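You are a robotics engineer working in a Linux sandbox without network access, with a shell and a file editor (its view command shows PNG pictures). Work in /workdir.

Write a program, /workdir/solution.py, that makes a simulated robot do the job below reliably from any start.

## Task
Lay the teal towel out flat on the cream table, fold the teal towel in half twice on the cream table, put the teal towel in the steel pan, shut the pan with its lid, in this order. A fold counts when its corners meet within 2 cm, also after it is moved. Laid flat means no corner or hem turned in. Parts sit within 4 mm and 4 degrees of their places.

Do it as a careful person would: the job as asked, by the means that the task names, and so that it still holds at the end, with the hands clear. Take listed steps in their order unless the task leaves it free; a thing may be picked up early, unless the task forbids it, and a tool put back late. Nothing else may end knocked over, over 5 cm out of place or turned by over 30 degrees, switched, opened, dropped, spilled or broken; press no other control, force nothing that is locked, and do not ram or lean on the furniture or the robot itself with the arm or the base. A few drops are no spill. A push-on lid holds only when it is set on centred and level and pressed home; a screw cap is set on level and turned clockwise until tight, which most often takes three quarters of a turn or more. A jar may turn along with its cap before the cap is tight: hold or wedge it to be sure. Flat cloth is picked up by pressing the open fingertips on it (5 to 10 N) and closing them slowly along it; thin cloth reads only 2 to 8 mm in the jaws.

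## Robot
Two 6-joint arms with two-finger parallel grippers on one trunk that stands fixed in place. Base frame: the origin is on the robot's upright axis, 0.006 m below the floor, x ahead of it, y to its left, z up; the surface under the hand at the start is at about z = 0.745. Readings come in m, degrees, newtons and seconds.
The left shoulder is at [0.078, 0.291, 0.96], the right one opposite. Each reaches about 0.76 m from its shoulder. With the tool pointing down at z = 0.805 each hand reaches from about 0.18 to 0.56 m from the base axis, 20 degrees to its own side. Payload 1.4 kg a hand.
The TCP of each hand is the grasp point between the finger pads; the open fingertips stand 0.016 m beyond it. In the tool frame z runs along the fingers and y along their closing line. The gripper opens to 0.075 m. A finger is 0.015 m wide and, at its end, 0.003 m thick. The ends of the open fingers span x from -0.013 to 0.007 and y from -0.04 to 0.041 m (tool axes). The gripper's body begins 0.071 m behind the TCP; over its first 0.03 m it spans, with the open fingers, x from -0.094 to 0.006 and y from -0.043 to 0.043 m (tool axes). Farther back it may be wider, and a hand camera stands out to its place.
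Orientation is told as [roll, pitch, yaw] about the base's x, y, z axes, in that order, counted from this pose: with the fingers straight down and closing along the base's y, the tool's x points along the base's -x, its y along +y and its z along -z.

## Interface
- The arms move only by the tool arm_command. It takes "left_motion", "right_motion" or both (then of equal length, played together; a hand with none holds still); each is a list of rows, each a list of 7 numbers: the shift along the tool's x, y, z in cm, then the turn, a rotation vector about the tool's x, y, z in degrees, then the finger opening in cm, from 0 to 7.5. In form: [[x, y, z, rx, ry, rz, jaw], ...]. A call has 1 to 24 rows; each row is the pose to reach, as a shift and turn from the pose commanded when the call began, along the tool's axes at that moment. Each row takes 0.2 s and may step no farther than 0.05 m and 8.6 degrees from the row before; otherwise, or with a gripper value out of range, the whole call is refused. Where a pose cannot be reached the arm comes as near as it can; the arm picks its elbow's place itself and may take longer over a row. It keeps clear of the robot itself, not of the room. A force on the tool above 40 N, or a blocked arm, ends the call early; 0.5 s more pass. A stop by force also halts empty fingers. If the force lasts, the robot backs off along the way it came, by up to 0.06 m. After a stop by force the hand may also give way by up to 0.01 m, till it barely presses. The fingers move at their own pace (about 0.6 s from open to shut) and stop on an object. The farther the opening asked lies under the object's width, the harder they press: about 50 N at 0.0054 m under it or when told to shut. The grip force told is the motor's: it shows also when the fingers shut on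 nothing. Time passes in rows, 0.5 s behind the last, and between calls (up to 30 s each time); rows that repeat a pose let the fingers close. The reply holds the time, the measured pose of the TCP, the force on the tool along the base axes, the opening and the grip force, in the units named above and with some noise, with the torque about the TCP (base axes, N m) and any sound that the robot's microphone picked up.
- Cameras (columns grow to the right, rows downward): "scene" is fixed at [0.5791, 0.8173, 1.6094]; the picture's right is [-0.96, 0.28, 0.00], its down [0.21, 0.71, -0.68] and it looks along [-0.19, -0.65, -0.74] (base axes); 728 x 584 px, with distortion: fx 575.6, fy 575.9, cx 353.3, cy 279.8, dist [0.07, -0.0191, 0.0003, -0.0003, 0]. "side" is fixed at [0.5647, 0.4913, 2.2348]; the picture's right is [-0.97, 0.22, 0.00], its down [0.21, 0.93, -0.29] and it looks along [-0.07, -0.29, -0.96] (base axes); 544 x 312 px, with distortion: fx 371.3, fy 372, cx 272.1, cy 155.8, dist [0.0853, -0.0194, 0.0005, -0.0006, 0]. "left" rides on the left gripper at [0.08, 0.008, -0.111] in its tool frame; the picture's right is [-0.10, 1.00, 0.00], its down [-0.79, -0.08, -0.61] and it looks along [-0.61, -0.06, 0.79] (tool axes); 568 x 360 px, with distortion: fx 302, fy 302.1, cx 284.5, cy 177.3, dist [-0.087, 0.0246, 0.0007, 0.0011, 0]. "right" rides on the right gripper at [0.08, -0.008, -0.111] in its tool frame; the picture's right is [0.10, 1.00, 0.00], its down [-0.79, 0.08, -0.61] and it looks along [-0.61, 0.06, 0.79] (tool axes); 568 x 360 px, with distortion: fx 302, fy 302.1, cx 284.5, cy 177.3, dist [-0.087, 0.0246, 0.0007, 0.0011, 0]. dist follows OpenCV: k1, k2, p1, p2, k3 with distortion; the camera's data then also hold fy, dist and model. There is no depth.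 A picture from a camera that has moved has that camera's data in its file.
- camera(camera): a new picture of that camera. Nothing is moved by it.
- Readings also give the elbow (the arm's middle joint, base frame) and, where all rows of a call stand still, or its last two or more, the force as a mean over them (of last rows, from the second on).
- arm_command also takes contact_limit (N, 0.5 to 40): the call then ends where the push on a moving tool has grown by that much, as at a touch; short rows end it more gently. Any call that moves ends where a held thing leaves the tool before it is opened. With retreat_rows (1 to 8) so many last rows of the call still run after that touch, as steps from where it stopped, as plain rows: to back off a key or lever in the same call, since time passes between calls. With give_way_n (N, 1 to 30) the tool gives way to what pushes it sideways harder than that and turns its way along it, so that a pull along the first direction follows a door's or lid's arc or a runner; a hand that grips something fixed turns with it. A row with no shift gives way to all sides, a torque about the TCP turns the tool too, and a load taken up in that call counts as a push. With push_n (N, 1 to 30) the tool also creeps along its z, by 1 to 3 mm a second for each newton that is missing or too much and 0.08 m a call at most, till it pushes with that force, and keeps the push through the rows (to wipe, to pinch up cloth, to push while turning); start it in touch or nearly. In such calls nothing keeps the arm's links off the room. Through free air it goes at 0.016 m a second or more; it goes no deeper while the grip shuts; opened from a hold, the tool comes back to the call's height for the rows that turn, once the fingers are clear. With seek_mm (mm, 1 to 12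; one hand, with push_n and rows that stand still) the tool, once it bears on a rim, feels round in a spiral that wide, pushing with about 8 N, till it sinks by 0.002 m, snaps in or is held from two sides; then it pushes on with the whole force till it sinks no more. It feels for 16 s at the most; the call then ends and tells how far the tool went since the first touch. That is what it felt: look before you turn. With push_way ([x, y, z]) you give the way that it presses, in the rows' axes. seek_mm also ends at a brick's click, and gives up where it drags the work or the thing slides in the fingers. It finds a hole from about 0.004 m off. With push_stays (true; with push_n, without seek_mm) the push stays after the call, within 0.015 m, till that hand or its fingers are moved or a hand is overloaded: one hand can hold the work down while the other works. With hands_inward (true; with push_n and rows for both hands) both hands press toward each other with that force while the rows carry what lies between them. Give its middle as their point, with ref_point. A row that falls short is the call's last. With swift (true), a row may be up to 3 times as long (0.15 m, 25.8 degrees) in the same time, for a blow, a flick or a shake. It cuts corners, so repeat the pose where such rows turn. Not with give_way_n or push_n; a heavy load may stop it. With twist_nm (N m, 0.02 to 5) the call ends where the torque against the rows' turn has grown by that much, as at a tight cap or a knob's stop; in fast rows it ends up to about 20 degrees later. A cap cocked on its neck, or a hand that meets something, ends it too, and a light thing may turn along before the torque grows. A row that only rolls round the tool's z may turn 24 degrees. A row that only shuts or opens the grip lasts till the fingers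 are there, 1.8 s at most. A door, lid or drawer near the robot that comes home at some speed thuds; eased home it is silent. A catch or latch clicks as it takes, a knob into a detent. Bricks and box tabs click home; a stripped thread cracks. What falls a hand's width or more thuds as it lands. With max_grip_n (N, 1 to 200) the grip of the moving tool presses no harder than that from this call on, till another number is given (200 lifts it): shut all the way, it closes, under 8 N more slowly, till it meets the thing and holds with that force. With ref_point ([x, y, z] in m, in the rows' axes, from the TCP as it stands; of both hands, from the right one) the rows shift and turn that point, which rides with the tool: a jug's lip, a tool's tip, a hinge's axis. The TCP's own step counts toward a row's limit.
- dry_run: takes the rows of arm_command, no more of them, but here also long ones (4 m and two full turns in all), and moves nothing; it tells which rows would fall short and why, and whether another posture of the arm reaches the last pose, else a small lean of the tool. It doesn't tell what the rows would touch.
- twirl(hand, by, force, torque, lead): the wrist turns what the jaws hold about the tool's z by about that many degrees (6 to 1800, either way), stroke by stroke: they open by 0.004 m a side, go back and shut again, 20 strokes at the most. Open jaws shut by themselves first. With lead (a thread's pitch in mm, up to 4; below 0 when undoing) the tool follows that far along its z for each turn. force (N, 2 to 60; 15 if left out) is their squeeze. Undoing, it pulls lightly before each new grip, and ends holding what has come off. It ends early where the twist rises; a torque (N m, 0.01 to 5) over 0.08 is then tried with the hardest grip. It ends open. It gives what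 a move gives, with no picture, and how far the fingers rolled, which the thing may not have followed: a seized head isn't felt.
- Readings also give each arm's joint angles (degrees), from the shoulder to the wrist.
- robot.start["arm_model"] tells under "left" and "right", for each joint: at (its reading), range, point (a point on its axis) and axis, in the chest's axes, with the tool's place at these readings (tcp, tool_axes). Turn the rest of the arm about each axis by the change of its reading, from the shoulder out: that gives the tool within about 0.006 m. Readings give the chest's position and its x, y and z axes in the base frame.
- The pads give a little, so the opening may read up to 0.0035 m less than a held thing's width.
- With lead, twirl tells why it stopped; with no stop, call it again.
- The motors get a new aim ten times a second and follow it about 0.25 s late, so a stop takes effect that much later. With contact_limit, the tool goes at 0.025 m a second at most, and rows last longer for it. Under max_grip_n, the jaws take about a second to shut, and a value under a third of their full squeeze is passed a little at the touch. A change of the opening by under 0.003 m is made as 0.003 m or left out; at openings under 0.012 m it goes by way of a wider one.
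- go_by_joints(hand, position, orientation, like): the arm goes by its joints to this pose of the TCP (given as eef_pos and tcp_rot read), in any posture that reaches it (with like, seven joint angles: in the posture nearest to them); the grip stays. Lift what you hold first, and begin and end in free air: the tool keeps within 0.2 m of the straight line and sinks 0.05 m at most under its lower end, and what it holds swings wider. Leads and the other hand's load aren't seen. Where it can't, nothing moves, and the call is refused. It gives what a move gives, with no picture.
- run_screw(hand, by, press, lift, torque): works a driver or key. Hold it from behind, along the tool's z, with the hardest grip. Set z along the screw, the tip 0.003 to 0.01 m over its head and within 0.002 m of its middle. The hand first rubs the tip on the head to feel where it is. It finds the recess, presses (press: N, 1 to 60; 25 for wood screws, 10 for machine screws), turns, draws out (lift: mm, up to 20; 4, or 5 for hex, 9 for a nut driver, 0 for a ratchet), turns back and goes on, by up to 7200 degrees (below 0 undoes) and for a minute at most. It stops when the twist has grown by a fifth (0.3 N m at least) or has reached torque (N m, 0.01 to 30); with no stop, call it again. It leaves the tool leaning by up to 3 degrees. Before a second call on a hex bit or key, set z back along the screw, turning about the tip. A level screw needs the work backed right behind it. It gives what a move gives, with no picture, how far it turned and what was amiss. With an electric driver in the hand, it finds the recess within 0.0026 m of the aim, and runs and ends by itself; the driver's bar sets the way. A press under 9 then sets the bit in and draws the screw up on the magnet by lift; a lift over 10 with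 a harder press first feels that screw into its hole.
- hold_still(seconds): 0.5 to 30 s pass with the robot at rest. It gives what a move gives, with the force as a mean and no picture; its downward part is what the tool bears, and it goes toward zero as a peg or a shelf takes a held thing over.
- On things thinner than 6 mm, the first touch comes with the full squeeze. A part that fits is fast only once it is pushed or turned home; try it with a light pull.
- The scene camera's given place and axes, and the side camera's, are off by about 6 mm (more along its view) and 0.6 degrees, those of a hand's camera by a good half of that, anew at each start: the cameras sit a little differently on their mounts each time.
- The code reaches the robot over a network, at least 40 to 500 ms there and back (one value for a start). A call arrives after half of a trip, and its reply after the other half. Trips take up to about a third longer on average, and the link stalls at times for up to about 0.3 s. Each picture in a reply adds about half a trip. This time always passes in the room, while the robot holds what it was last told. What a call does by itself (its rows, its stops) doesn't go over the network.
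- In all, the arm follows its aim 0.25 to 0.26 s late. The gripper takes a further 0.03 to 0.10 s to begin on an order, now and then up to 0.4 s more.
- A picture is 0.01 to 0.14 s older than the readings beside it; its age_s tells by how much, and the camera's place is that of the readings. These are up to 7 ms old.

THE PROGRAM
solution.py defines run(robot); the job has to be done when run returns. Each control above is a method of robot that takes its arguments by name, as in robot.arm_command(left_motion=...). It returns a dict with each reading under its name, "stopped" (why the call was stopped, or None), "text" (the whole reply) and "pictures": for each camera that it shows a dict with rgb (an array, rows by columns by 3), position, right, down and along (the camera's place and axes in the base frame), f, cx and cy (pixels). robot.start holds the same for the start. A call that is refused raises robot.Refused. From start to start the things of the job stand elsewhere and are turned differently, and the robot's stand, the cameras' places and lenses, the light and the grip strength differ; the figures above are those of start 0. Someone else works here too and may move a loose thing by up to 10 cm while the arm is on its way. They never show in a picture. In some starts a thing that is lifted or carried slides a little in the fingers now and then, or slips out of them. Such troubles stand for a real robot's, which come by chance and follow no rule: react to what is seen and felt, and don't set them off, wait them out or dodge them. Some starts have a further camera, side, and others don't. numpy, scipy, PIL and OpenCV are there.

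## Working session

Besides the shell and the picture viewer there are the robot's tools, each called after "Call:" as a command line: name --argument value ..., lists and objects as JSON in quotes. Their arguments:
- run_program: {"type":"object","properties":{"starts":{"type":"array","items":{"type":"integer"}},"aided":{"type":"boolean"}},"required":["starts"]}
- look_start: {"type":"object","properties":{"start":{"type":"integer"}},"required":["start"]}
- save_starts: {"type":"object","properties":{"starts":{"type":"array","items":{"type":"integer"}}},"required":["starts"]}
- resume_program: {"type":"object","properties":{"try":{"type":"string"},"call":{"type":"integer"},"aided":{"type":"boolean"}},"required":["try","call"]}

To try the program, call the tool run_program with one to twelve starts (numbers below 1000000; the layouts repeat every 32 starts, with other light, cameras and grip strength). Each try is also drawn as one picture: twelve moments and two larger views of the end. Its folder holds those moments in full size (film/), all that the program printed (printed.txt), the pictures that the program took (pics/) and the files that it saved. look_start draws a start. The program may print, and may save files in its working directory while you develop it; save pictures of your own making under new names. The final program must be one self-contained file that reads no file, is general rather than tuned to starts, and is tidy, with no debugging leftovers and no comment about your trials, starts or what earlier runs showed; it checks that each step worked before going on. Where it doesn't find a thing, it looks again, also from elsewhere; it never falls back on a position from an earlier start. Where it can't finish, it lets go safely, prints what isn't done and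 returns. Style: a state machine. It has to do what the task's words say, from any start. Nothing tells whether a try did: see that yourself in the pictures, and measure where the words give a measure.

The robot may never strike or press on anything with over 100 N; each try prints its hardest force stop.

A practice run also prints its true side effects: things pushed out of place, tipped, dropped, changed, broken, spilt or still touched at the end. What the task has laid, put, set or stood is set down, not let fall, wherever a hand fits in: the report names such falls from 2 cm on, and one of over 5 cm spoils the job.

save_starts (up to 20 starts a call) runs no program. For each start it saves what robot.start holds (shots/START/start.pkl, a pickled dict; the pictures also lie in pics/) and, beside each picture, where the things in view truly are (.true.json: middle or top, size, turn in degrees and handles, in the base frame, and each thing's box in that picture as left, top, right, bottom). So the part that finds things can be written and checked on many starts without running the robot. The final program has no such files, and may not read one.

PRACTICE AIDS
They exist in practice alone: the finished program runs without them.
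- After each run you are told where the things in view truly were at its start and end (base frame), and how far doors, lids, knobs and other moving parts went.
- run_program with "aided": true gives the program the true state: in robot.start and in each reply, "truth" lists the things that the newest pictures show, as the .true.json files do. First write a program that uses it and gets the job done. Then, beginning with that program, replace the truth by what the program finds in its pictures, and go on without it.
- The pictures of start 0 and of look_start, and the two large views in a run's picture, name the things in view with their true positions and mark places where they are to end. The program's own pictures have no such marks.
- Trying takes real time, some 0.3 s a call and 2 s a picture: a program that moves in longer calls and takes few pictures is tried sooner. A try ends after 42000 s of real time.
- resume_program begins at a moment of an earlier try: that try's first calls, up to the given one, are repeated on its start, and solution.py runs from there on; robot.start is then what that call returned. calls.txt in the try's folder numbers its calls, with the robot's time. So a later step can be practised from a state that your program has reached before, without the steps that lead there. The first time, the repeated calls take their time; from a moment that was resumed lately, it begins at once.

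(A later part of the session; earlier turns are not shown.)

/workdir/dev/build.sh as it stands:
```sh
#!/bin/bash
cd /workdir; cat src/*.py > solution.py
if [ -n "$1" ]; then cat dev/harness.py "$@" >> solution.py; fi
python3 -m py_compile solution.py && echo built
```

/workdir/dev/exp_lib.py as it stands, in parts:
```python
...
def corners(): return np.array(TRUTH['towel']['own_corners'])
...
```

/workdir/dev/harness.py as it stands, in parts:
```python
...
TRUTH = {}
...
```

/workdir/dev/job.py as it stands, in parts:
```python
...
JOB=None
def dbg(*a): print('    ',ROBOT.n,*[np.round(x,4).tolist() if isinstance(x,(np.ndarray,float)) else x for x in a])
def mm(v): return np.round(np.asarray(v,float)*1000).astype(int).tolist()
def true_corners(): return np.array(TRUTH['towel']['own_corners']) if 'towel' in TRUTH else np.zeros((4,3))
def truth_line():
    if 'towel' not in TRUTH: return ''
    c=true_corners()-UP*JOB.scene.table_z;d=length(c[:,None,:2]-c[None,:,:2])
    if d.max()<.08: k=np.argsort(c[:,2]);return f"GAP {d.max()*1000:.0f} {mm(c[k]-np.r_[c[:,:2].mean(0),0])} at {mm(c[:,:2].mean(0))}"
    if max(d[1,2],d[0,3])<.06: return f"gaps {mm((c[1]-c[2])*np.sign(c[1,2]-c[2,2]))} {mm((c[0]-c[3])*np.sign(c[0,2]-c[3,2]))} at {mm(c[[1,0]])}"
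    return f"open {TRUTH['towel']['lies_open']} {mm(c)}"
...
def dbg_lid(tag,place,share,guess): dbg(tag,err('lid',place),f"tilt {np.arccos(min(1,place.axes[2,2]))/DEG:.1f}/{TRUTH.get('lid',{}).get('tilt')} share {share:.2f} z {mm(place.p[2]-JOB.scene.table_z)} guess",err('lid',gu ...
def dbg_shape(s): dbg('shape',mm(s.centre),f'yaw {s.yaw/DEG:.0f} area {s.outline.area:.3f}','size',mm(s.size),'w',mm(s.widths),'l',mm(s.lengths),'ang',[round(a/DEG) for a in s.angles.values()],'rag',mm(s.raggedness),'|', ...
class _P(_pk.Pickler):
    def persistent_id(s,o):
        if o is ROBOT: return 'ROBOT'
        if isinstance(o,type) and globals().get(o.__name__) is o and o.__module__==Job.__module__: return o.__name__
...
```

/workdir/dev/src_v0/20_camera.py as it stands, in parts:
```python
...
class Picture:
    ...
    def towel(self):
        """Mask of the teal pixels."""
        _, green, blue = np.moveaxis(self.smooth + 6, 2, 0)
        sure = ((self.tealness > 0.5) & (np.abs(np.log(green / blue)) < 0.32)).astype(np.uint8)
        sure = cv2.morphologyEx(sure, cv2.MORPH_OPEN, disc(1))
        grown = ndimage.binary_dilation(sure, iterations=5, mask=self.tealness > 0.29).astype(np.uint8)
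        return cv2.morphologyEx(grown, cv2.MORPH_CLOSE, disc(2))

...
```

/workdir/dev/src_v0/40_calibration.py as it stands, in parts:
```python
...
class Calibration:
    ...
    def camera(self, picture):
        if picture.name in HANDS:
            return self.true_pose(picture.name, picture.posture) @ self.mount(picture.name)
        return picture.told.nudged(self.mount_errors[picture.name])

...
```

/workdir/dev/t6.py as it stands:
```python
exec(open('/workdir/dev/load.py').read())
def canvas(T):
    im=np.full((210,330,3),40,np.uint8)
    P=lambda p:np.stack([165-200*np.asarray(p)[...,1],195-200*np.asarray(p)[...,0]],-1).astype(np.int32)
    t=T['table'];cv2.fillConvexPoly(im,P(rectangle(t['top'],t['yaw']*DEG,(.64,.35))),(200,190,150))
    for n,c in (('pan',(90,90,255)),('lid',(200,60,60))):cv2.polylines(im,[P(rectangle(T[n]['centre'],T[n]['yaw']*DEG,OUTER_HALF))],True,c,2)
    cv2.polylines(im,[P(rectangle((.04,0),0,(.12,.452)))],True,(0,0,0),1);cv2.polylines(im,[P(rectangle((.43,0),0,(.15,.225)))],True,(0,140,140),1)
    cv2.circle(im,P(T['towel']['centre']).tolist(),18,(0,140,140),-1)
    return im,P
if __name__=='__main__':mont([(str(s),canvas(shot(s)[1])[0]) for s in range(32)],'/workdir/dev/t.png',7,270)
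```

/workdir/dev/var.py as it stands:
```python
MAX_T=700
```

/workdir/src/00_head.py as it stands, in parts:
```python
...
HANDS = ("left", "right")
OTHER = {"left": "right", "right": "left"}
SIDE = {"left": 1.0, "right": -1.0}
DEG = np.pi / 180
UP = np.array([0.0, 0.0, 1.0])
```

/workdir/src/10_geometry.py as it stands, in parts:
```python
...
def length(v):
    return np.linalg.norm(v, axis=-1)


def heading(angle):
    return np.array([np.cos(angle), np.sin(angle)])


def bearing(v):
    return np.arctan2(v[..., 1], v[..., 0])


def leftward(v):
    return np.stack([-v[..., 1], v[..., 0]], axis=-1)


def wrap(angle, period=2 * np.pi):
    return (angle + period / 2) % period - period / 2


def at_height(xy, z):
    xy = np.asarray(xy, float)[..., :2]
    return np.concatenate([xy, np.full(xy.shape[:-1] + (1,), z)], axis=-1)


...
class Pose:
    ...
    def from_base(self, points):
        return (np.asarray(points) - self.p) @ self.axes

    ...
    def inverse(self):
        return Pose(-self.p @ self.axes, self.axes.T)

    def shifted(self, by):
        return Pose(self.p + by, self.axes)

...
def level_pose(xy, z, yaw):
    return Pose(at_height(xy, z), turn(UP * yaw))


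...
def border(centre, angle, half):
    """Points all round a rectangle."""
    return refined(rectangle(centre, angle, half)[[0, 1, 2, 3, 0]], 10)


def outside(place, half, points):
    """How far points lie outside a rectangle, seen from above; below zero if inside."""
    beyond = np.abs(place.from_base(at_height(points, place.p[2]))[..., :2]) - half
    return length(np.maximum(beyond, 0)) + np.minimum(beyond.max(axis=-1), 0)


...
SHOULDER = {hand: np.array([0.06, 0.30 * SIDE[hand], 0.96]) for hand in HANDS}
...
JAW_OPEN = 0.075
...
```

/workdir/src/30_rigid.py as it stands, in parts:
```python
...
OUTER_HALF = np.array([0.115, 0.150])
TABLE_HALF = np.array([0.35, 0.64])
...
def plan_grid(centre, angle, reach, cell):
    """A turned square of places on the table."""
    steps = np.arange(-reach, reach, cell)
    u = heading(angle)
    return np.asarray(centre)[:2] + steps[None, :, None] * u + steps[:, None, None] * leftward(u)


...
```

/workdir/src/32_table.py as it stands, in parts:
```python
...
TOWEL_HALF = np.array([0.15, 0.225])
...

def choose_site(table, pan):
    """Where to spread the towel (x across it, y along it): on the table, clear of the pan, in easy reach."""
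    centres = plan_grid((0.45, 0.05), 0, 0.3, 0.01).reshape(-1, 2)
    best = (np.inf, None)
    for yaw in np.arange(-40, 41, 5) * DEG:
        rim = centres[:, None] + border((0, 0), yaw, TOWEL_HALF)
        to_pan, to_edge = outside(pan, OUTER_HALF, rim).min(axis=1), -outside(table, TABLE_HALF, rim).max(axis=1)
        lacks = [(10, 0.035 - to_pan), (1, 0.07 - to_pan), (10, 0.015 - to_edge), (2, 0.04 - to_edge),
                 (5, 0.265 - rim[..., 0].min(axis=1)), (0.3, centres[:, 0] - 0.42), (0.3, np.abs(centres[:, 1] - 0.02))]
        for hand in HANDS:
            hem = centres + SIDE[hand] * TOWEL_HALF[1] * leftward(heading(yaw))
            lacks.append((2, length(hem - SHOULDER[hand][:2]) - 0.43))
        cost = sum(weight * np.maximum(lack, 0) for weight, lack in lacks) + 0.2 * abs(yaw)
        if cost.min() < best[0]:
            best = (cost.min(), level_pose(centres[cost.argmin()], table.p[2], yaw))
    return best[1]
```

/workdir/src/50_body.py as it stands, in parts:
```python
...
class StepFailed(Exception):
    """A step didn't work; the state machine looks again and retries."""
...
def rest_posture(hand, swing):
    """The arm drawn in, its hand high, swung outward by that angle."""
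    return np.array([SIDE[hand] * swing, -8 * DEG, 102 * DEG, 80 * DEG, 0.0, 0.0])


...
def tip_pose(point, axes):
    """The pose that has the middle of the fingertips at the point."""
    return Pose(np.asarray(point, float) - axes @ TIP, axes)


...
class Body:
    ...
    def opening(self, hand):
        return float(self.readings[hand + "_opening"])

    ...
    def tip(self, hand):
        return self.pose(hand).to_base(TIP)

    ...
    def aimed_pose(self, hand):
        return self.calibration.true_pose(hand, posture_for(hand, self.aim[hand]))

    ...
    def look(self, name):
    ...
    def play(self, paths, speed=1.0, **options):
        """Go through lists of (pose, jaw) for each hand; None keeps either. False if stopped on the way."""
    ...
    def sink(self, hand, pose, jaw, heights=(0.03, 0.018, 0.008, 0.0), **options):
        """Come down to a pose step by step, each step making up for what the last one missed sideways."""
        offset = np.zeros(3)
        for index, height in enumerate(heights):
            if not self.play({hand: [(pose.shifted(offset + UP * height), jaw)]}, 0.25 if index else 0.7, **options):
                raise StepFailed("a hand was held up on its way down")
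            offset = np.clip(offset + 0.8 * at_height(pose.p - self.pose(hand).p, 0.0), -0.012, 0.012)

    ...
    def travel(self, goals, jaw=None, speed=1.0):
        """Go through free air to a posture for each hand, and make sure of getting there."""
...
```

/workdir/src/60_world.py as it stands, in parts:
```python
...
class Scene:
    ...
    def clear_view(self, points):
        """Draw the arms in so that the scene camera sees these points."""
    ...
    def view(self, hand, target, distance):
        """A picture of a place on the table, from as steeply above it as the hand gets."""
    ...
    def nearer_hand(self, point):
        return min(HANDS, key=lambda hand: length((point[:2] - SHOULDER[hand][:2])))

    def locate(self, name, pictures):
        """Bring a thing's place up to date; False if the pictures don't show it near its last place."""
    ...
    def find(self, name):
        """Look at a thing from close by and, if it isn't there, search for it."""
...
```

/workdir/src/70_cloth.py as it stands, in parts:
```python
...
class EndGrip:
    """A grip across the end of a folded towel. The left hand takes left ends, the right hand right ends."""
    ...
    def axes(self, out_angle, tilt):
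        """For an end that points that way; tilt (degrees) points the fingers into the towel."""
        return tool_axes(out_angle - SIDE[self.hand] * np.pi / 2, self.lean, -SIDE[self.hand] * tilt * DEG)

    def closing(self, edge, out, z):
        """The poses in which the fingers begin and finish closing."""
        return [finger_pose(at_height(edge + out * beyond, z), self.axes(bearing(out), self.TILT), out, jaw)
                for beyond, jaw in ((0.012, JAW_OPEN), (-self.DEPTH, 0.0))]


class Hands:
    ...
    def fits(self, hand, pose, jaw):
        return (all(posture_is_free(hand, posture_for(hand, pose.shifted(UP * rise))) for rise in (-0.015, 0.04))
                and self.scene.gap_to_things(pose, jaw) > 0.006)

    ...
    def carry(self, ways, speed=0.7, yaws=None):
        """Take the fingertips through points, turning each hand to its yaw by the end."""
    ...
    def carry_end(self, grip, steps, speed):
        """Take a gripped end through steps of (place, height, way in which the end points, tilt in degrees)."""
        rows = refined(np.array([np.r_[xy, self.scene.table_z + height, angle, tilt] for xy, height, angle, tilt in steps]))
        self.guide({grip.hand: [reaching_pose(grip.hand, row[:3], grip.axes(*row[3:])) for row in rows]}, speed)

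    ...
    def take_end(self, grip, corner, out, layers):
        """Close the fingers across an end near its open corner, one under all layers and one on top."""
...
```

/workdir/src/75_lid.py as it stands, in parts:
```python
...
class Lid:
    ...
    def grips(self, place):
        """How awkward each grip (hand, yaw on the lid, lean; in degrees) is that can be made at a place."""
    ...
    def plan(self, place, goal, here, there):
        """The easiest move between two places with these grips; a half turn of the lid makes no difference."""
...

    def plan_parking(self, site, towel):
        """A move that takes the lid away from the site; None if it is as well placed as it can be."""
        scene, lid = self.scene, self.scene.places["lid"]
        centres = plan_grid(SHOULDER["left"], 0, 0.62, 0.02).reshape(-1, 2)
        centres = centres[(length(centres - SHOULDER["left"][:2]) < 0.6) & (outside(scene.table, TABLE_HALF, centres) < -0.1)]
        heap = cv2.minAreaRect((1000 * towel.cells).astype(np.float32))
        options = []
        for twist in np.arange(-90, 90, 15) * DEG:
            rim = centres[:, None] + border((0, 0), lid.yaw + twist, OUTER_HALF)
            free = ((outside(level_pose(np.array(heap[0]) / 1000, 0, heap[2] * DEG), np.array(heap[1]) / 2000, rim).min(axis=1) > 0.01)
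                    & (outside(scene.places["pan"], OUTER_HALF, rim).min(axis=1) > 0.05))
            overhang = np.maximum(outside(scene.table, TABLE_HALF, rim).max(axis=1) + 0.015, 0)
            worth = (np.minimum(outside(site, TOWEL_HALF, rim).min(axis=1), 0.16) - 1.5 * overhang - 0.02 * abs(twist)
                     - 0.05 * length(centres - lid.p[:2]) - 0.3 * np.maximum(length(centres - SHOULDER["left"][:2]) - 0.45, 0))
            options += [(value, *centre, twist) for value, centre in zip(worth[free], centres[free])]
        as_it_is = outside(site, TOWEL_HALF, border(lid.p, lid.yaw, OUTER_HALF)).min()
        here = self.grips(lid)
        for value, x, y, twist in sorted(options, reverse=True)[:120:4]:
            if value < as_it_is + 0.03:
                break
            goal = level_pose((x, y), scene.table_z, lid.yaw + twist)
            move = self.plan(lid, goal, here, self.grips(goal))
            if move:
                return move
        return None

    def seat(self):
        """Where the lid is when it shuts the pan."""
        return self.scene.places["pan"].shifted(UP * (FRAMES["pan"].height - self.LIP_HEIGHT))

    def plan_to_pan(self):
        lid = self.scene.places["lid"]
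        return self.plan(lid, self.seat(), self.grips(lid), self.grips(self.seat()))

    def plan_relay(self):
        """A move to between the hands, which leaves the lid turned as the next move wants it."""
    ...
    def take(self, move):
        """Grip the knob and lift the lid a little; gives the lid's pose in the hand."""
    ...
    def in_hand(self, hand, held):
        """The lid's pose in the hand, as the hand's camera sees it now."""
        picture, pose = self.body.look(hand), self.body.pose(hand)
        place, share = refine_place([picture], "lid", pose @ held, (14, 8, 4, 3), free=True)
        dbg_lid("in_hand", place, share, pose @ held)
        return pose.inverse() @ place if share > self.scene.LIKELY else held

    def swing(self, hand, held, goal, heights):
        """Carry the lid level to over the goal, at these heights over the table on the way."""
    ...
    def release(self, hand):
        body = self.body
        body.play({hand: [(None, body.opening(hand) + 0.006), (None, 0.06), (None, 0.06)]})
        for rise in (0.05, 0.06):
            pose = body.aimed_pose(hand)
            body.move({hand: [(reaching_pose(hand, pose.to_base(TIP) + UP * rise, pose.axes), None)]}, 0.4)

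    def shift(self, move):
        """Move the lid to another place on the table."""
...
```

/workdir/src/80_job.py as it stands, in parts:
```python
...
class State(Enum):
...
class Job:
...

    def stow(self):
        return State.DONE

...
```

View /workdir/dev/t.png

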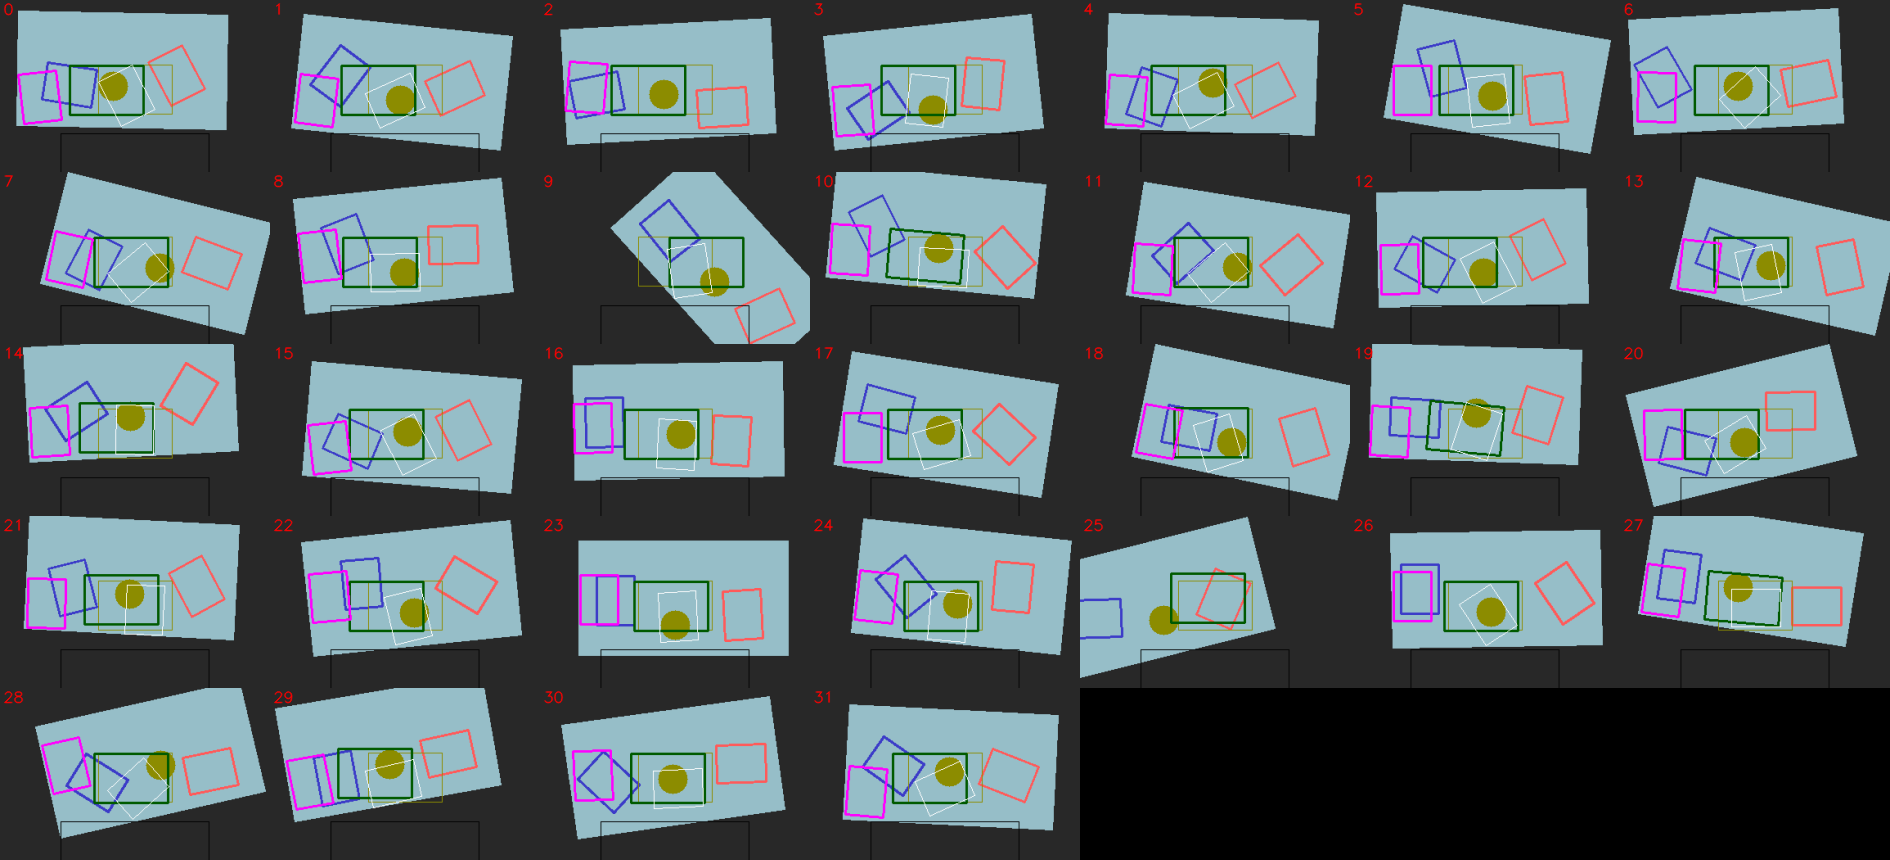

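```bash
cd /workdir && cat > dev/ed.py <<'E'
import glob
def F(k): return glob.glob(f'/workdir/src/{k}_*.py')[0] if isinstance(k,int) or k=='00' else '/workdir/'+k
def sub(f,a,b,n=1):
    f=F(f);s=open(f).read();assert a in s,(f,a);open(f,'w').write(s.replace(a,b,n))
def put(f,head,new):
    """replace the def/class that starts with head by new"""
    f=F(f);L=open(f).read().split('\n');k=[i for i,l in enumerate(L) if l.lstrip().startswith(head)];assert len(k)==1,(head,k);i=k[0];ind=len(L[i])-len(L[i].lstrip());j=i+1
    while j<len(L) and (not L[j].strip() or len(L[j])-len(L[j].lstrip())>ind): j+=1
    while not L[j-1].strip(): j-=1
    open(f,'w').write('\n'.join(L[:i]+new.strip('\n').split('\n')+L[j:]) if new else '\n'.join(L[:i-1]+L[j:]))
def add(f,new): open(F(f),'a').write(new)
E
python3 - <<'E'
exec(open('/workdir/dev/ed.py').read())
put(32,'def choose_site','''
def choose_site(table, pan):
    """Where to spread the towel (x across it, y along it): in easy reach, clear of the pan, with room for the lid."""
    centres = plan_grid((0.45, 0.05), 0, 0.3, 0.01)[:, 24:42].reshape(-1, 2)
    best = (np.inf, None)
    for yaw in np.arange(-40, 41, 5) * DEG:
        rim = centres[:, None] + np.vstack([border((0, 0), yaw, TOWEL_HALF), border((0, 0), yaw, TOWEL_HALF / 2)[::4]])
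        to_pan, to_edge = outside(pan, OUTER_HALF, rim).min(axis=1), -outside(table, TABLE_HALF, rim).max(axis=1)
        to_lid = TABLE_HALF[1] - 2 * OUTER_HALF[0] - table.from_base(at_height(rim, 0))[..., 1].max(axis=1)
        lacks = [(10, 0.03 - to_pan), (1, 0.06 - to_pan), (10, 0.015 - to_edge), (2, 0.04 - to_edge),
                 (4, 0.03 - to_lid), (0.7, 0.08 - to_lid), (5, 0.265 - rim[..., 0].min(axis=1)),
                 (0.3, centres[:, 0] - 0.42), (0.3, np.abs(centres[:, 1] - 0.02))]
        for hand in HANDS:
            hem = centres + SIDE[hand] * TOWEL_HALF[1] * leftward(heading(yaw))
            lacks.append((2, length(hem - SHOULDER[hand][:2]) - 0.43))
        cost = sum(weight * np.maximum(lack, 0) for weight, lack in lacks) + 0.2 * abs(yaw)
        if cost.min() < best[0]:
            best = (cost.min(), level_pose(centres[cost.argmin()], table.p[2], yaw))
    return best[1]
''')
put(75,'def plan_parking','''
    def plan_parking(self, site, towel):
        """A move that takes the lid away from the site; None if it is as well placed as it can be."""
        scene, lid = self.scene, self.scene.places["lid"]
        centre, size, angle = cv2.minAreaRect((1000 * towel.cells).astype(np.float32))
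        heap = (level_pose(np.array(centre) / 1000, 0, angle * DEG), np.array(size) / 2000)

        def costs(centres, twist):
            rim = centres[:, None] + border((0, 0), lid.yaw + twist, OUTER_HALF)
            to_site, to_edge = outside(site, TOWEL_HALF, rim).min(axis=1), -outside(scene.table, TABLE_HALF, rim).max(axis=1)
            lacks = [(4, 0.025 - to_site), (1, 0.11 - to_site), (1.5, 0.015 - to_edge), (10, -0.04 - to_edge),
                     (0.05, length(centres - lid.p[:2])), (0.3, length(centres - SHOULDER["left"][:2]) - 0.43)]
            free = np.minimum(outside(*heap, rim), outside(scene.places["pan"], OUTER_HALF, rim)).min(axis=1) > 0.01
            return sum(weight * np.maximum(lack, 0) for weight, lack in lacks) + 0.02 * abs(twist), free

        grid = plan_grid(SHOULDER["left"], 0, 0.64, 0.015).reshape(-1, 2)
        grid = grid[(length(grid - SHOULDER["left"][:2]) < 0.62) & (outside(scene.table, TABLE_HALF, grid) < -0.07)]
        options = []
        for twist in np.arange(-90, 90, 7.5) * DEG:
            cost, free = costs(grid, twist)
            options += [(value, *point, twist) for value, point in zip(cost[free], grid[free])]
        as_it_is, here = costs(lid.p[None, :2], 0.0)[0][0], self.grips(lid)
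        for cost, x, y, twist in sorted(options)[:160:4]:
            if cost > as_it_is - 0.035:
                break
            goal = level_pose((x, y), scene.table_z, lid.yaw + twist)
            move = self.plan(lid, goal, here, self.grips(goal))
            if move:
                return move
        return None
''')
add(75,'''
    def shut(self, move):
        """Take the lid over the pan, line it up by what the cameras see, and press it on."""
        body, scene, hand = self.body, self.scene, move.hand
        held = self.take(move)
        scene.view(OTHER[hand], move.goal.p, 0.45), body.look("scene")
        self.swing(hand, held, move.goal, [0.085] * 10)
        for height in (0.03, 0.015):
            held = self.in_hand(hand, held)
            body.sink(hand, move.goal @ held.inverse(), None, (height,) * 2)
            body.look(hand), body.look(OTHER[hand]), body.look("scene")
            dbg_lid("over", move.goal, 0, body.pose(hand) @ held)
        body.play({hand: [(body.aimed_pose(hand).shifted(-0.014 * UP), None)]}, 0.15)
        body.look(hand)
        dbg_lid("on", move.goal, 0, body.pose(hand) @ held)
        self.release(hand)
''')
put(80,'def stow','''
    # ---- states: the pan

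    def plan_stowing(self, out, pan):
        """The right hand's grip, and the last step of its way into the pan."""
        hands, z = self.hands, self.scene.table_z
        edge = self.shape.corners[1, -1] - leftward(out) * EndGrip.FROM_CORNER
        square = bearing(pan.p - SHOULDER["right"]) - np.pi / 2
        options = itertools.product(range(-20, 36, 5), (20, 15, 25, 10, 30, 0), (0.016, 0.026, 0.036), (0.07, 0.056),
                                    [square + wrap(pan.yaw + quarter - square) for quarter in (-np.pi / 2, np.pi / 2)])
        for lean, tilt, height, way, angle in sorted(options, key=lambda o: (
                abs(o[0]) + 0.7 * abs(o[1] - 20) + 1000 * o[2] - 200 * o[3] + abs(o[4] - square))):
            grip = EndGrip("right", lean * DEG)
            spot = pan.p[:2] + way * heading(angle) + (TOWEL_HALF[0] / 2 - grip.FROM_CORNER) * leftward(heading(angle))
            if (hands.fits("right", tip_pose(at_height(spot, z + height), grip.axes(angle, tilt)), 0.04)
                    and all(hands.fits("right", pose, JAW_OPEN) for pose in grip.closing(edge, out, z))):
                return grip, (spot, height, angle, tilt)
        raise StepFailed("the hand finds no way from the towel into the pan")

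    def stow(self):
        """Carry the folded towel by its open end, and lay it down along the pan."""
        body, hands, out = self.body, self.hands, -self.shape.along
        body.travel({"left": rest_posture("left", 30 * DEG)})
        pan = self.scene.find("pan")
        grip, (spot, height, angle, tilt) = self.plan_stowing(out, pan)
        dbg("stow", grip, spot, height, angle / DEG, tilt)
        hands.take_end(grip, self.shape.corners[1, -1], out, 4)
        dbg_end("up", bearing(out))
        start, first, way = body.tip("right")[:2], bearing(out), heading(angle)
        middle = spot - way * ((spot - pan.p[:2]) @ way)
        over = (middle - 0.05 * way, 0.28, angle, 0)
        hands.carry_end(grip, [(start, 0.025, first, grip.TILT), (start - 0.01 * out, 0.12, first, 22),
                               (start, 0.27, first, 12), over], 0.5)
        if not self.scene.locate("pan", [body.look("scene")]) or length(self.scene.places["pan"].p - pan.p) > 0.015:
            dbg("pan moved?")
        dbg_end("hang", angle)
        hands.carry_end(grip, [over, (middle - 0.125 * way, 0.2, angle, 0), (middle - 0.065 * way, 0.15, angle, 0),
                               (spot - 0.055 * way, 0.08, angle, tilt / 2), (spot, height, angle, tilt)], 0.5)
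        pose = body.aimed_pose("right")
        body.move({"right": [(pose.shifted(at_height(along * way, up)), 0.04) for along, up in
                             ((-0.008, 0.007), (-0.008, 0.007), (0.012, 0.01), (0.04, 0.06))]}, 0.25)
        hands.carry({"right": [body.tip("right") + UP * 0.08]})
        dbg_end("laid", angle)
        return State.CHECK_PAN

    def check_pan(self):
        self.scene.find("pan")
        self.stowed = True
        return State.FETCH_LID

    def fetch_lid(self):
        """Bring the lid to where one hand can take it to the pan with ease."""
        self.scene.find("lid")
        direct = self.lid.plan_to_pan()
        if direct and (direct.cost < 0.8 or direct.hand == self.scene.nearer_hand(direct.goal.p)):
            return State.SHUT_PAN
        self.lid.shift(self.lid.plan_relay())
        return State.FETCH_LID

    def shut_pan(self):
        self.body.travel({"left": rest_posture("left", 30 * DEG)})
        self.scene.find("pan")
        move = self.lid.plan_to_pan()
        if move is None:
            return State.FETCH_LID
        self.lid.shut(move)
        return State.CHECK_LID

    def check_lid(self):
        seat = self.lid.seat()
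        self.scene.view("right", seat.p, 0.42), self.scene.view("left", seat.p, 0.45)
        self.scene.clear_view(seat.p[None])
        self.body.look("scene")
        dbg_final()
        return State.DONE
''')
sub('dev/job.py','class _P(','''def dbg_end(tag,angle):
    if 'towel' not in TRUTH: return dbg(tag,JOB.body.opening('right'))
    ROBOT.camera(camera='right');c=true_corners()-UP*JOB.scene.table_z
    if tag=='up': JOB.order=np.argsort(JOB.z4)
    c=c[getattr(JOB,'order',np.arange(4))];w=heading(angle);d=c[:,:2]-c[:,:2].mean(0)
    dbg(tag,f"o{JOB.body.opening('right')*1000:.1f} GAP {length(d[:,None]-d).max()*1000:.0f}",mm(np.c_[d@leftward(w),-d@w,c[:,2]]))
def dbg_final():
    if 'lid' in TRUTH: L,P=TRUTH['lid'],TRUTH['pan'];dbg('LID',mm(np.array(L['centre'])-P['centre']),wrap(L['yaw']-P['yaw'],180),'tilt',L['tilt'],truth_line())
class _P(''')
sub('dev/job.py',"    if d.max()<.08: k=","    if d.max()<.08: JOB.z4=c[:,2];k=")
E
python3 dev/t7.py | awk '{printf "%s | ", $0; if (NR%2==0) print ""}' | cut -c1-200; dev/build.sh dev/var.py dev/job.py
```

```text
0 [0.42 0.17] 0 0.3  relay left 0.2 pan right 0.1 0 0.2 0.6 2.2 | 1 [0.42 0.16] 0 0.1  relay left 0.1 pan right 0.1 0 0.2 0.6 2.1 | 
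2 [0.42 0.14] 0 0.3  pan left 2.0 48 0.2 0.6 0.7 | 3 [0.42 0.16] 0 0.2  relay left 0.1 pan right 0.2 0 0.2 0.7 2.2 | 
4 [0.42 0.14] 0 0.0  relay left 0.1 pan right 0.1 0 0.2 0.5 2.1 | 5 [0.42 0.04] 0 0.2  relay left 0.1 pan right 0.1 0 0.2 0.5 2.2 | 
6 [0.42 0.13] 0 0.3  relay left 0.1 pan right 0.1 0 0.2 0.6 2.2 | 7 [0.42 0.  ] 0 0.0  relay left 0.1 pan right 0.1 0 0.2 0.5 2.0 | 
8 [0.42 0.13] 0 0.1  relay left 0.2 pan right 0.1 0 0.2 0.6 2.2 | 9 [ 0.42 -0.21] 0 2.6  relay left 1.3 pan right 0.2 0 0.2 0.3 1.8 | 
10 [0.47 0.1 ] -5 1.5  relay left 0.4 pan right 0.1 0 0.2 0.4 1.9 | 11 [0.42 0.  ] 0 0.1  relay left 0.1 pan right 0.1 0 0.2 0.5 2.0 | 
12 [0.42 0.12] 0 0.2  relay left 0.2 pan right 0.1 0 0.2 0.5 2.1 | 13 [ 0.42 -0.09] 0 0.3  relay left 0.2 pan right 0.1 0 0.2 0.4 2.0 | 
14 [0.46 0.1 ] 0 0.4  relay left 0.1 pan right 1.5 40 0.2 0.4 1.8 | 15 [0.42 0.07] 0 0.3  relay left 0.2 pan right 0.1 0 0.2 0.6 2.1 | 
16 [0.42 0.07] 0 0.0  relay left 0.1 pan right 0.1 0 0.2 0.5 2.1 | 17 [0.42 0.09] 0 0.3  relay left 0.1 pan right 0.1 0 0.2 0.5 2.1 | 
18 [ 0.42 -0.1 ] 0 0.3  relay left 0.1 pan right 0.1 0 0.2 0.4 2.0 | 19 [0.45 0.11] 0 0.3  relay left 0.1 pan right 0.3 0 0.2 0.4 1.9 | 
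20 [0.42 0.19] 0 0.3  relay left 0.1 pan right 0.4 0 0.2 0.7 2.1 | 21 [0.46 0.08] 0 0.1  relay left 0.1 pan right 0.2 0 0.2 0.4 2.0 | 
22 [0.42 0.07] 0 0.2  relay left 0.1 pan right 0.2 0 0.2 0.5 2.1 | 23 [0.42 0.02] 0 0.0  relay left 0.1 pan right 0.1 0 0.2 0.6 2.2 | 
24 [0.42 0.  ] 0 0.2  relay left 0.1 pan right 0.2 0 0.2 0.4 2.0 | 25 [0.42 0.34] 0 0.6  pan left 1.3 24 0.2 0.7 0.8 | 
26 [0.42 0.02] 0 0.1  relay left 0.2 pan right 0.1 0 0.2 0.5 2.2 | 27 [0.47 0.06] -5 0.9  relay left 0.4 pan right 0.1 0 0.2 0.4 1.9 | 
28 [ 0.42 -0.01] 0 0.2  relay left 0.1 pan right 0.1 0 0.1 0.5 2.0 | 29 [0.46 0.16] 0 0.0  relay left 0.2 pan right 0.3 0 0.2 0.5 1.8 | 
30 [0.42 0.03] 0 0.1  relay left 0.2 pan right 0.1 0 0.1 0.6 2.1 | 31 [0.42 0.07] 0 0.2  relay left 0.1 pan right 0.1 0 0.1 0.5 2.1 | 
built
```

Call:
run_program --starts '[0,5,13,20,23,27]' --aided true

```text
start 0: the program ran to its end; ended at 705 s after 364 calls; force stops 0; side effects: face towel is still touched; picture: runs/035_start0/film.png
truly, at the start (base frame, m): teal towel middle [0.449, 0.132, 0.768], its own corners [[0.499, 0.223, 0.75], [0.488, 0.058, 0.748], [0.531, 0.117, 0.781], [0.306, 0.186, 0.748]], 26% lying open; cream table top [0.546, 0.077, 0.745], turned -91.0 degrees; steel pan top [0.512, -0.255, 0.749], turned 117.0 degrees; steel pan middle [0.512, -0.255, 0.775], turned 117.0 degrees; clear pan lid middle [0.457, 0.4, 0.765], turned -9.0 degrees
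truly, at the end (base frame, m): teal towel middle [0.605, 0.189, 0.763], its own corners [[0.556, 0.405, 0.748], [0.649, 0.058, 0.748], [0.608, -0.052, 0.755], [0.517, 0.236, 0.748]], 30% lying open; cream table top [0.546, 0.077, 0.745], turned -91.0 degrees; steel pan top [0.512, -0.255, 0.749], turned 117.0 degrees; steel pan middle [0.512, -0.255, 0.775], turned 117.0 degrees; clear pan lid middle [0.371, 0.59, 0.765], turned 88.0 degrees

start 5: the program ran to its end; ended at 714 s after 372 calls; force stops 0; side effects: face towel is still touched; picture: runs/035_start5/film.png
truly, at the start (base frame, m): teal towel middle [0.39, -0.049, 0.765], its own corners [[0.485, 0.003, 0.748], [0.389, -0.13, 0.746], [0.431, -0.076, 0.801], [0.293, 0.061, 0.746]], 26% lying open; cream table top [0.492, -0.074, 0.743], turned -100.0 degrees; steel pan top [0.372, -0.375, 0.747], turned -84.0 degrees; steel pan middle [0.372, -0.375, 0.773], turned -84.0 degrees; clear pan lid middle [0.555, 0.262, 0.763], turned 105.0 degrees
truly, at the end (base frame, m): teal towel middle [0.386, 0.069, 0.806], its own corners [[0.416, 0.237, 0.746], [0.384, -0.164, 0.777], [0.438, -0.04, 0.746], [0.362, 0.249, 0.942]], 29% lying open; cream table top [0.492, -0.074, 0.743], turned -100.0 degrees; steel pan top [0.372, -0.375, 0.747], turned -84.0 degrees; steel pan middle [0.372, -0.375, 0.773], turned -84.0 degrees; clear pan lid middle [0.462, 0.42, 0.763], turned 86.0 degrees

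start 13: the program ran to its end; ended at 716 s after 427 calls; force stops 0; side effects: face towel is still touched; picture: runs/035_start13/film.png
truly, at the start (base frame, m): teal towel middle [0.403, -0.096, 0.769], its own corners [[0.509, -0.074, 0.752], [0.396, -0.17, 0.757], [0.444, -0.146, 0.795], [0.339, 0.039, 0.749]], 26% lying open; cream table top [0.46, -0.186, 0.746], turned -103.0 degrees; steel pan top [0.393, -0.519, 0.75], turned 102.0 degrees; steel pan middle [0.393, -0.519, 0.776], turned 102.0 degrees; clear pan lid middle [0.473, 0.18, 0.766], turned -21.0 degrees
truly, at the end (base frame, m): teal towel middle [0.46, -0.073, 0.753], its own corners [[0.325, 0.14, 0.781], [0.338, -0.284, 0.75], [0.598, -0.297, 0.75], [0.601, 0.15, 0.749]], 88% lying open; cream table top [0.46, -0.186, 0.746], turned -103.0 degrees; steel pan top [0.393, -0.519, 0.75], turned 102.0 degrees; steel pan middle [0.393, -0.519, 0.776], turned 102.0 degrees; clear pan lid middle [0.387, 0.36, 0.766], turned -96.0 degrees

start 20: the program ran to its end; ended at 719 s after 374 calls; force stops 0; side effects: face towel is still touched; picture: runs/035_start20/film.png
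truly, at the start (base frame, m): teal towel middle [0.373, 0.063, 0.757], its own corners [[0.44, 0.149, 0.74], [0.406, -0.012, 0.737], [0.422, 0.055, 0.793], [0.24, 0.125, 0.738]], 26% lying open; cream table top [0.477, 0.082, 0.735], turned -76.0 degrees; steel pan top [0.567, -0.218, 0.739], turned -179.0 degrees; steel pan middle [0.567, -0.218, 0.765], turned -179.0 degrees; clear pan lid middle [0.321, 0.413, 0.755], turned 166.0 degrees
truly, at the end (base frame, m): teal towel middle [0.528, 0.205, 0.742], its own corners [[0.564, -0.041, 0.768], [0.379, 0.294, 0.738], [0.556, 0.474, 0.738], [0.402, 0.084, 0.771]], 56% lying open; cream table top [0.477, 0.082, 0.735], turned -76.0 degrees; steel pan top [0.567, -0.218, 0.739], turned -179.0 degrees; steel pan middle [0.567, -0.218, 0.765], turned -179.0 degrees; clear pan lid middle [0.373, 0.603, 0.755], turned 91.0 degrees

start 23: the program ran to its end; ended at 294 s after 178 calls; force stops 0; side effects: none; picture: runs/035_start23/film.png
truly, at the start (base frame, m): teal towel middle [0.31, -0.004, 0.767], its own corners [[0.375, 0.079, 0.749], [0.34, -0.083, 0.748], [0.366, -0.021, 0.798], [0.176, 0.063, 0.748]], 26% lying open; cream table top [0.473, -0.051, 0.745], turned -90.0 degrees; steel pan top [0.37, -0.416, 0.749], turned -87.0 degrees; steel pan middle [0.37, -0.416, 0.775], turned -87.0 degrees; clear pan lid middle [0.46, 0.363, 0.765], turned 90.0 degrees
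truly, at the end (base frame, m): teal towel middle [0.488, 0.021, 0.75], its own corners [[0.361, 0.247, 0.748], [0.369, -0.196, 0.755], [0.581, -0.204, 0.76], [0.57, 0.235, 0.761]], 81% lying open; cream table top [0.473, -0.051, 0.745], turned -90.0 degrees; steel pan top [0.37, -0.416, 0.749], turned -87.0 degrees; steel pan middle [0.37, -0.416, 0.775], turned -87.0 degrees; clear pan lid middle [0.46, 0.464, 0.765], turned 90.0 degrees

start 27: the program ran to its end; ended at 710 s after 431 calls; force stops 0; side effects: none; picture: runs/035_start27/film.png
truly, at the start (base frame, m): teal towel middle [0.54, 0.102, 0.754], its own corners [[0.628, 0.17, 0.739], [0.554, 0.024, 0.736], [0.562, 0.088, 0.799], [0.425, 0.194, 0.736]], 29% lying open; cream table top [0.622, 0.024, 0.733], turned -99.0 degrees; steel pan top [0.422, -0.379, 0.737], turned 180.0 degrees; steel pan middle [0.422, -0.379, 0.763], turned 180.0 degrees; clear pan lid middle [0.605, 0.461, 0.753], turned 82.0 degrees
truly, at the end (base frame, m): teal towel middle [0.474, 0.058, 0.736], its own corners [[0.356, 0.3, 0.741], [0.3, -0.122, 0.737], [0.592, -0.183, 0.736], [0.637, 0.259, 0.736]], 97% lying open; cream table top [0.622, 0.024, 0.733], turned -99.0 degrees; steel pan top [0.422, -0.379, 0.737], turned 180.0 degrees; steel pan middle [0.422, -0.379, 0.763], turned 180.0 degrees; clear pan lid middle [0.517, 0.509, 0.753], turned 82.0 degrees
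```

```bash
cd /workdir; for s in 23 13; do echo == $s; cut -c1-215 runs/035_start$s/log.txt; done
```

```text
== 23
0 t0 CALIBRATE 
     31 lid err [-1, 3, 2] 0.1 pan err [-1, -2, 2] 0.4 table err [46, 14, 2] -0.6
31 t55 CLEAR_SITE 
     35 locate left True 0.97 moved 3 lid err [-3, 2, 2] 0.2
     44 in_hand lid err [-3, 2, 2] 0.0 tilt 1.8/1 share 0.91 z 9 guess lid err [-3, 1, 3] 0.2
     46 in_hand lid err [-5, 4, 2] 0.4 tilt 0.8/1 share 0.91 z 26 guess lid err [-4, 4, 2] 0.2
     50 site [420, 20] 0 lid gap 109
50 t84 CLEAR_SITE 
     52 site [420, 20] 0 lid gap 106
52 t87 INSPECT 
     58 shape [275, 3] yaw 76 area 0.029 size [208, 223] w [135, 206] l [171, 138] ang [113, 166, 113, 93] rag 54 | open 0.26 [[375, 79, 2], [340, -83, 1], [366, -21, 51], [176, 63, 1]]
58 t97 GRAB 
     69 held ('l', 0, 36)
69 t116 TAKE_TAIL [2.7]
     74 hang [0.3613, 0.3227] 0.3559
     91 held ('l', 0, 115) ('r', 2, 41)
91 t154 HAND_OVER [2.7, 7.1]
95 t164 TAKE_TAIL [6.5]
     99 hang [0.387, 0.4699] 0.429
     114 held ('l', 0, 40) ('r', 2, 40)
114 t193 HAND_OVER [13.6, 6.1]
118 t203 TAKE_TAIL [12.2]
     122 hang [0.5122, 0.534] 0.4563
     139 held ('l', 0, 37) ('r', 2, 40)
139 t236 STRETCH [4.4, 6.5]
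     151 span 0.529
151 t250 TAKE_FLAP [4.1, 6.1]
     168 held ('l', 3, 36) ('r', 2, 39)
168 t277 LAY_OUT [3.7, 6.1]
     174 span 0.392
   FAILED at 178 as_read:845 < play:878 < move:863 < let_go:1257 < lay_out:1695
LAY_OUT: a place is out of reach
178 t294 RECOVER 
   FAILED at 178 as_read:845 < play:878 < move:863 < let_go:1257 < recover:1843
RECOVER: a place is out of reach
178 t294 RECOVER 
   FAILED at 178 as_read:845 < play:878 < move:863 < let_go:1257 < recover:1843
RECOVER: a place is out of reach
178 t294 RECOVER 
   FAILED at 178 as_read:845 < play:878 < move:863 < let_go:1257 < recover:1843
RECOVER: a place is out of reach
178 t294 RECOVER 
   FAILED at 178 as_read:845 < play:878 < move:863 < let_go:1257 < recover:1843
RECOVER: a place is out of reach
178 t294 RECOVER 
   FAILED at 178 as_read:845 < play:878 < move:863 < let_go:1257 < recover:1843
RECOVER: a place is out of reach
178 t294 RECOVER 
   FAILED at 178 as_read:845 < play:878 < move:863 < let_go:1257 < recover:1843
RECOVER: a place is out of reach
178 t294 RECOVER 
   FAILED at 178 as_read:845 < play:878 < move:863 < let_go:1257 < recover:1843
RECOVER: a place is out of reach
178 t294 RECOVER 
   FAILED at 178 as_read:845 < play:878 < move:863 < let_go:1257 < recover:1843
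RECOVER: a place is out of reach
178 t294 RECOVER 
   FAILED at 178 as_read:845 < play:878 < move:863 < let_go:1257 < recover:1843
RECOVER: a place is out of reach
178 t294 RECOVER 
   FAILED at 178 as_read:845 < play:878 < move:863 < let_go:1257 < recover:1843
RECOVER: a place is out of reach
178 t294 RECOVER 
   FAILED at 178 as_read:845 < play:878 < move:863 < let_go:1257 < recover:1843
RECOVER: a place is out of reach
178 t294 RECOVER 
   FAILED at 178 as_read:845 < play:878 < move:863 < let_go:1257 < recover:1843
RECOVER: a place is out of reach
178 t294 RECOVER 
   FAILED at 178 as_read:845 < play:878 < move:863 < let_go:1257 < recover:1843
RECOVER: a place is out of reach
178 t294 RECOVER 
   FAILED at 178 as_read:845 < play:878 < move:863 < let_go:1257 < recover:1843
RECOVER: a place is out of reach
178 t294 RECOVER 
   FAILED at 178 as_read:845 < play:878 < move:863 < let_go:1257 < recover:1843
RECOVER: a place is out of reach
178 t294 RECOVER 
   FAILED at 178 as_read:845 < play:878 < move:863 < let_go:1257 < recover:1843
RECOVER: a place is out of reach
178 t294 RECOVER 
   FAILED at 178 as_read:845 < play:878 < move:863 < let_go:1257 < recover:1843
RECOVER: a place is out of reach
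178 t294 RECOVER 
   FAILED at 178 as_read:845 < play:878 < move:863 < let_go:1257 < recover:1843
RECOVER: a place is out of reach
178 t294 RECOVER 
   FAILED at 178 as_read:845 < play:878 < move:863 < let_go:1257 < recover:1843
RECOVER: a place is out of reach
178 t294 RECOVER 
   FAILED at 178 as_read:845 < play:878 < move:863 < let_go:1257 < recover:1843
RECOVER: a place is out of reach
178 t294 RECOVER 
   FAILED at 178 as_read:845 < play:878 < move:863 < let_go:1257 < recover:1843
RECOVER: a place is out of reach
178 t294 RECOVER 
   FAILED at 178 as_read:845 < play:878 < move:863 < let_go:1257 < recover:1843
RECOVER: a place is out of reach
178 t294 RECOVER 
   FAILED at 178 as_read:845 < play:878 < move:863 < let_go:1257 < recover:1843
RECOVER: a place is out of reach
178 t294 RECOVER 
   FAILED at 178 as_read:845 < play:878 < move:863 < let_go:1257 < recover:1843
RECOVER: a place is out of reach
178 t294 RECOVER 
   FAILED at 178 as_read:845 < play:878 < move:863 < let_go:1257 < recover:1843
RECOVER: a place is out of reach
178 t294 RECOVER 
   FAILED at 178 as_read:845 < play:878 < move:863 < let_go:1257 < recover:1843
RECOVER: a place is out of reach
178 t294 RECOVER 
   FAILED at 178 as_read:845 < play:878 < move:863 < let_go:1257 < recover:1843
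RECOVER: a place is out of reach
178 t294 RECOVER 
   FAILED at 178 as_read:845 < play:878 < move:863 < let_go:1257 < recover:1843
RECOVER: a place is out of reach
178 t294 RECOVER 
   FAILED at 178 as_read:845 < play:878 < move:863 < let_go:1257 < recover:1843
RECOVER: a place is out of reach
178 t294 RECOVER 
   FAILED at 178 as_read:845 < play:878 < move:863 < let_go:1257 < recover:1843
RECOVER: a place is out of reach
real 749 cpu 13
== 13
0 t0 CALIBRATE 
     32 lid err [-1, 2, 0] 0.1 pan err [3, -2, 0] 0.8 table err [40, 18, 0] 5.8
32 t55 CLEAR_SITE 
     36 locate left True 0.90 moved 2 lid err [0, 0, 0] -0.1
     45 in_hand lid err [-2, 0, 1] 0.1 tilt 2.1/1 share 0.94 z 9 guess lid err [-1, 1, 1] -0.0
     47 in_hand lid err [-3, 3, 0] 0.1 tilt 0.6/1 share 0.94 z 26 guess lid err [-3, 2, 0] 0.3
     51 site [420, -70] 0 lid gap 81
51 t89 CLEAR_SITE 
     53 site [420, -70] 0 lid gap 77
53 t92 INSPECT 
     59 shape [415, -83] yaw 13 area 0.031 size [189, 273] w [88, 130] l [263, 200] ang [99, 103, 124, 157] rag 52 | open 0.26 [[509, -74, 6], [396, -170, 11], [444, -146, 49], [339, 40, 3]]
59 t102 GRAB 
     71 held ('l', 3, 41)
71 t121 TAKE_TAIL [4.0]
     75 hang [0.3335, 0.3566] 0.3418
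     100 held ('l', 3, 144) ('r', 1, 39)
100 t170 HAND_OVER [3.7, 4.0]
104 t179 TAKE_TAIL [3.9]
     108 hang [0.405, 0.5116] 0.483
   STOP 121 stopped in row 7 (left hand): the held thing left the tool; the commanded pose is now the measured one
     135 held ('l', 3, 39) ('r', 1, 41)
135 t226 STRETCH [3.7, 3.7]
     146 span 0.519
146 t238 TAKE_FLAP [3.4, 3.7]
     163 held ('l', 3, 36) ('r', 2, 37)
163 t262 LAY_OUT [3.4, 3.7]
     168 span 0.3814
175 t288 INSPECT 
     181 shape [468, -72] yaw -3 area 0.114 size [300, 445] w [284, 265] l [441, 401] ang [97, 105, 94, 67] rag 27 | open 0.91 [[343, 157, 4], [343, -288, 3], [624, -268, 10], [630, 131, 6]]
181 t302 TAKE_HEM 
   STOP 201 stopped in row 2 (right hand): the held thing left the tool; the commanded pose is now the measured one
     211 held ('l', 0, 36) ('r', 1, 38)
211 t345 LAY_OUT [3.6, 4.0]
     217 span 0.3897
223 t370 INSPECT 
     229 shape [429, -82] yaw 0 area 0.120 size [298, 448] w [294, 272] l [435, 444] ang [97, 110, 42, 105] rag 43 | open 0.97 [[283, 139, 6], [284, -298, 3], [559, -309, 3], [578, 139, 6]]
229 t382 TAKE_HEM 
     261 held ('l', 3, 37) ('r', 2, 30)
261 t435 LAY_OUT [4.0, 4.2]
     266 span 0.3813
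273 t456 INSPECT 
     279 shape [455, -68] yaw -1 area 0.119 size [299, 444] w [269, 275] l [439, 428] ang [94, 112, 81, 79] rag 29 | open 0.95 [[339, 156, 6], [320, -288, 3], [601, -283, 3], [609, 150, 3]]
279 t471 TAKE_HEM 
     301 held ('l', 3, 31) ('r', 2, 32)
301 t504 LAY_OUT [3.9, 4.3]
     307 span 0.3915
314 t526 INSPECT 
     320 shape [449, -73] yaw 1 area 0.121 size [303, 444] w [276, 279] l [441, 430] ang [96, 108, 89, 80] rag 27 | open 0.96 [[320, 149, 6], [320, -296, 3], [601, -287, 3], [599, 147, 3]]
320 t542 TAKE_HEM 
     342 held ('l', 3, 34) ('r', 2, 27)
342 t574 LAY_OUT [4.0, 4.3]
     349 span 0.4032
356 t597 INSPECT 
     362 shape [461, -77] yaw 1 area 0.120 size [297, 446] w [279, 263] l [442, 437] ang [97, 112, 105, 91] rag 33 | open 0.96 [[323, 143, 6], [339, -302, 3], [608, -295, 3], [608, 147, 3]]
362 t611 TAKE_HEM 
     388 held ('l', 3, 35) ('r', 2, 32)
388 t647 LAY_OUT [4.0, 4.3]
     395 span 0.4019
402 t670 INSPECT 
     408 shape [459, -74] yaw 1 area 0.121 size [299, 444] w [281, 271] l [441, 435] ang [97, 107, 104, 83] rag 33 | open 0.95 [[321, 146, 6], [336, -300, 3], [609, -294, 4], [606, 146, 3]]
408 t685 TAKE_HEM 
     427 held ('l', 0, 34) ('r', 1, 32)
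427 stop at lay_out
real 1634 cpu 20
```

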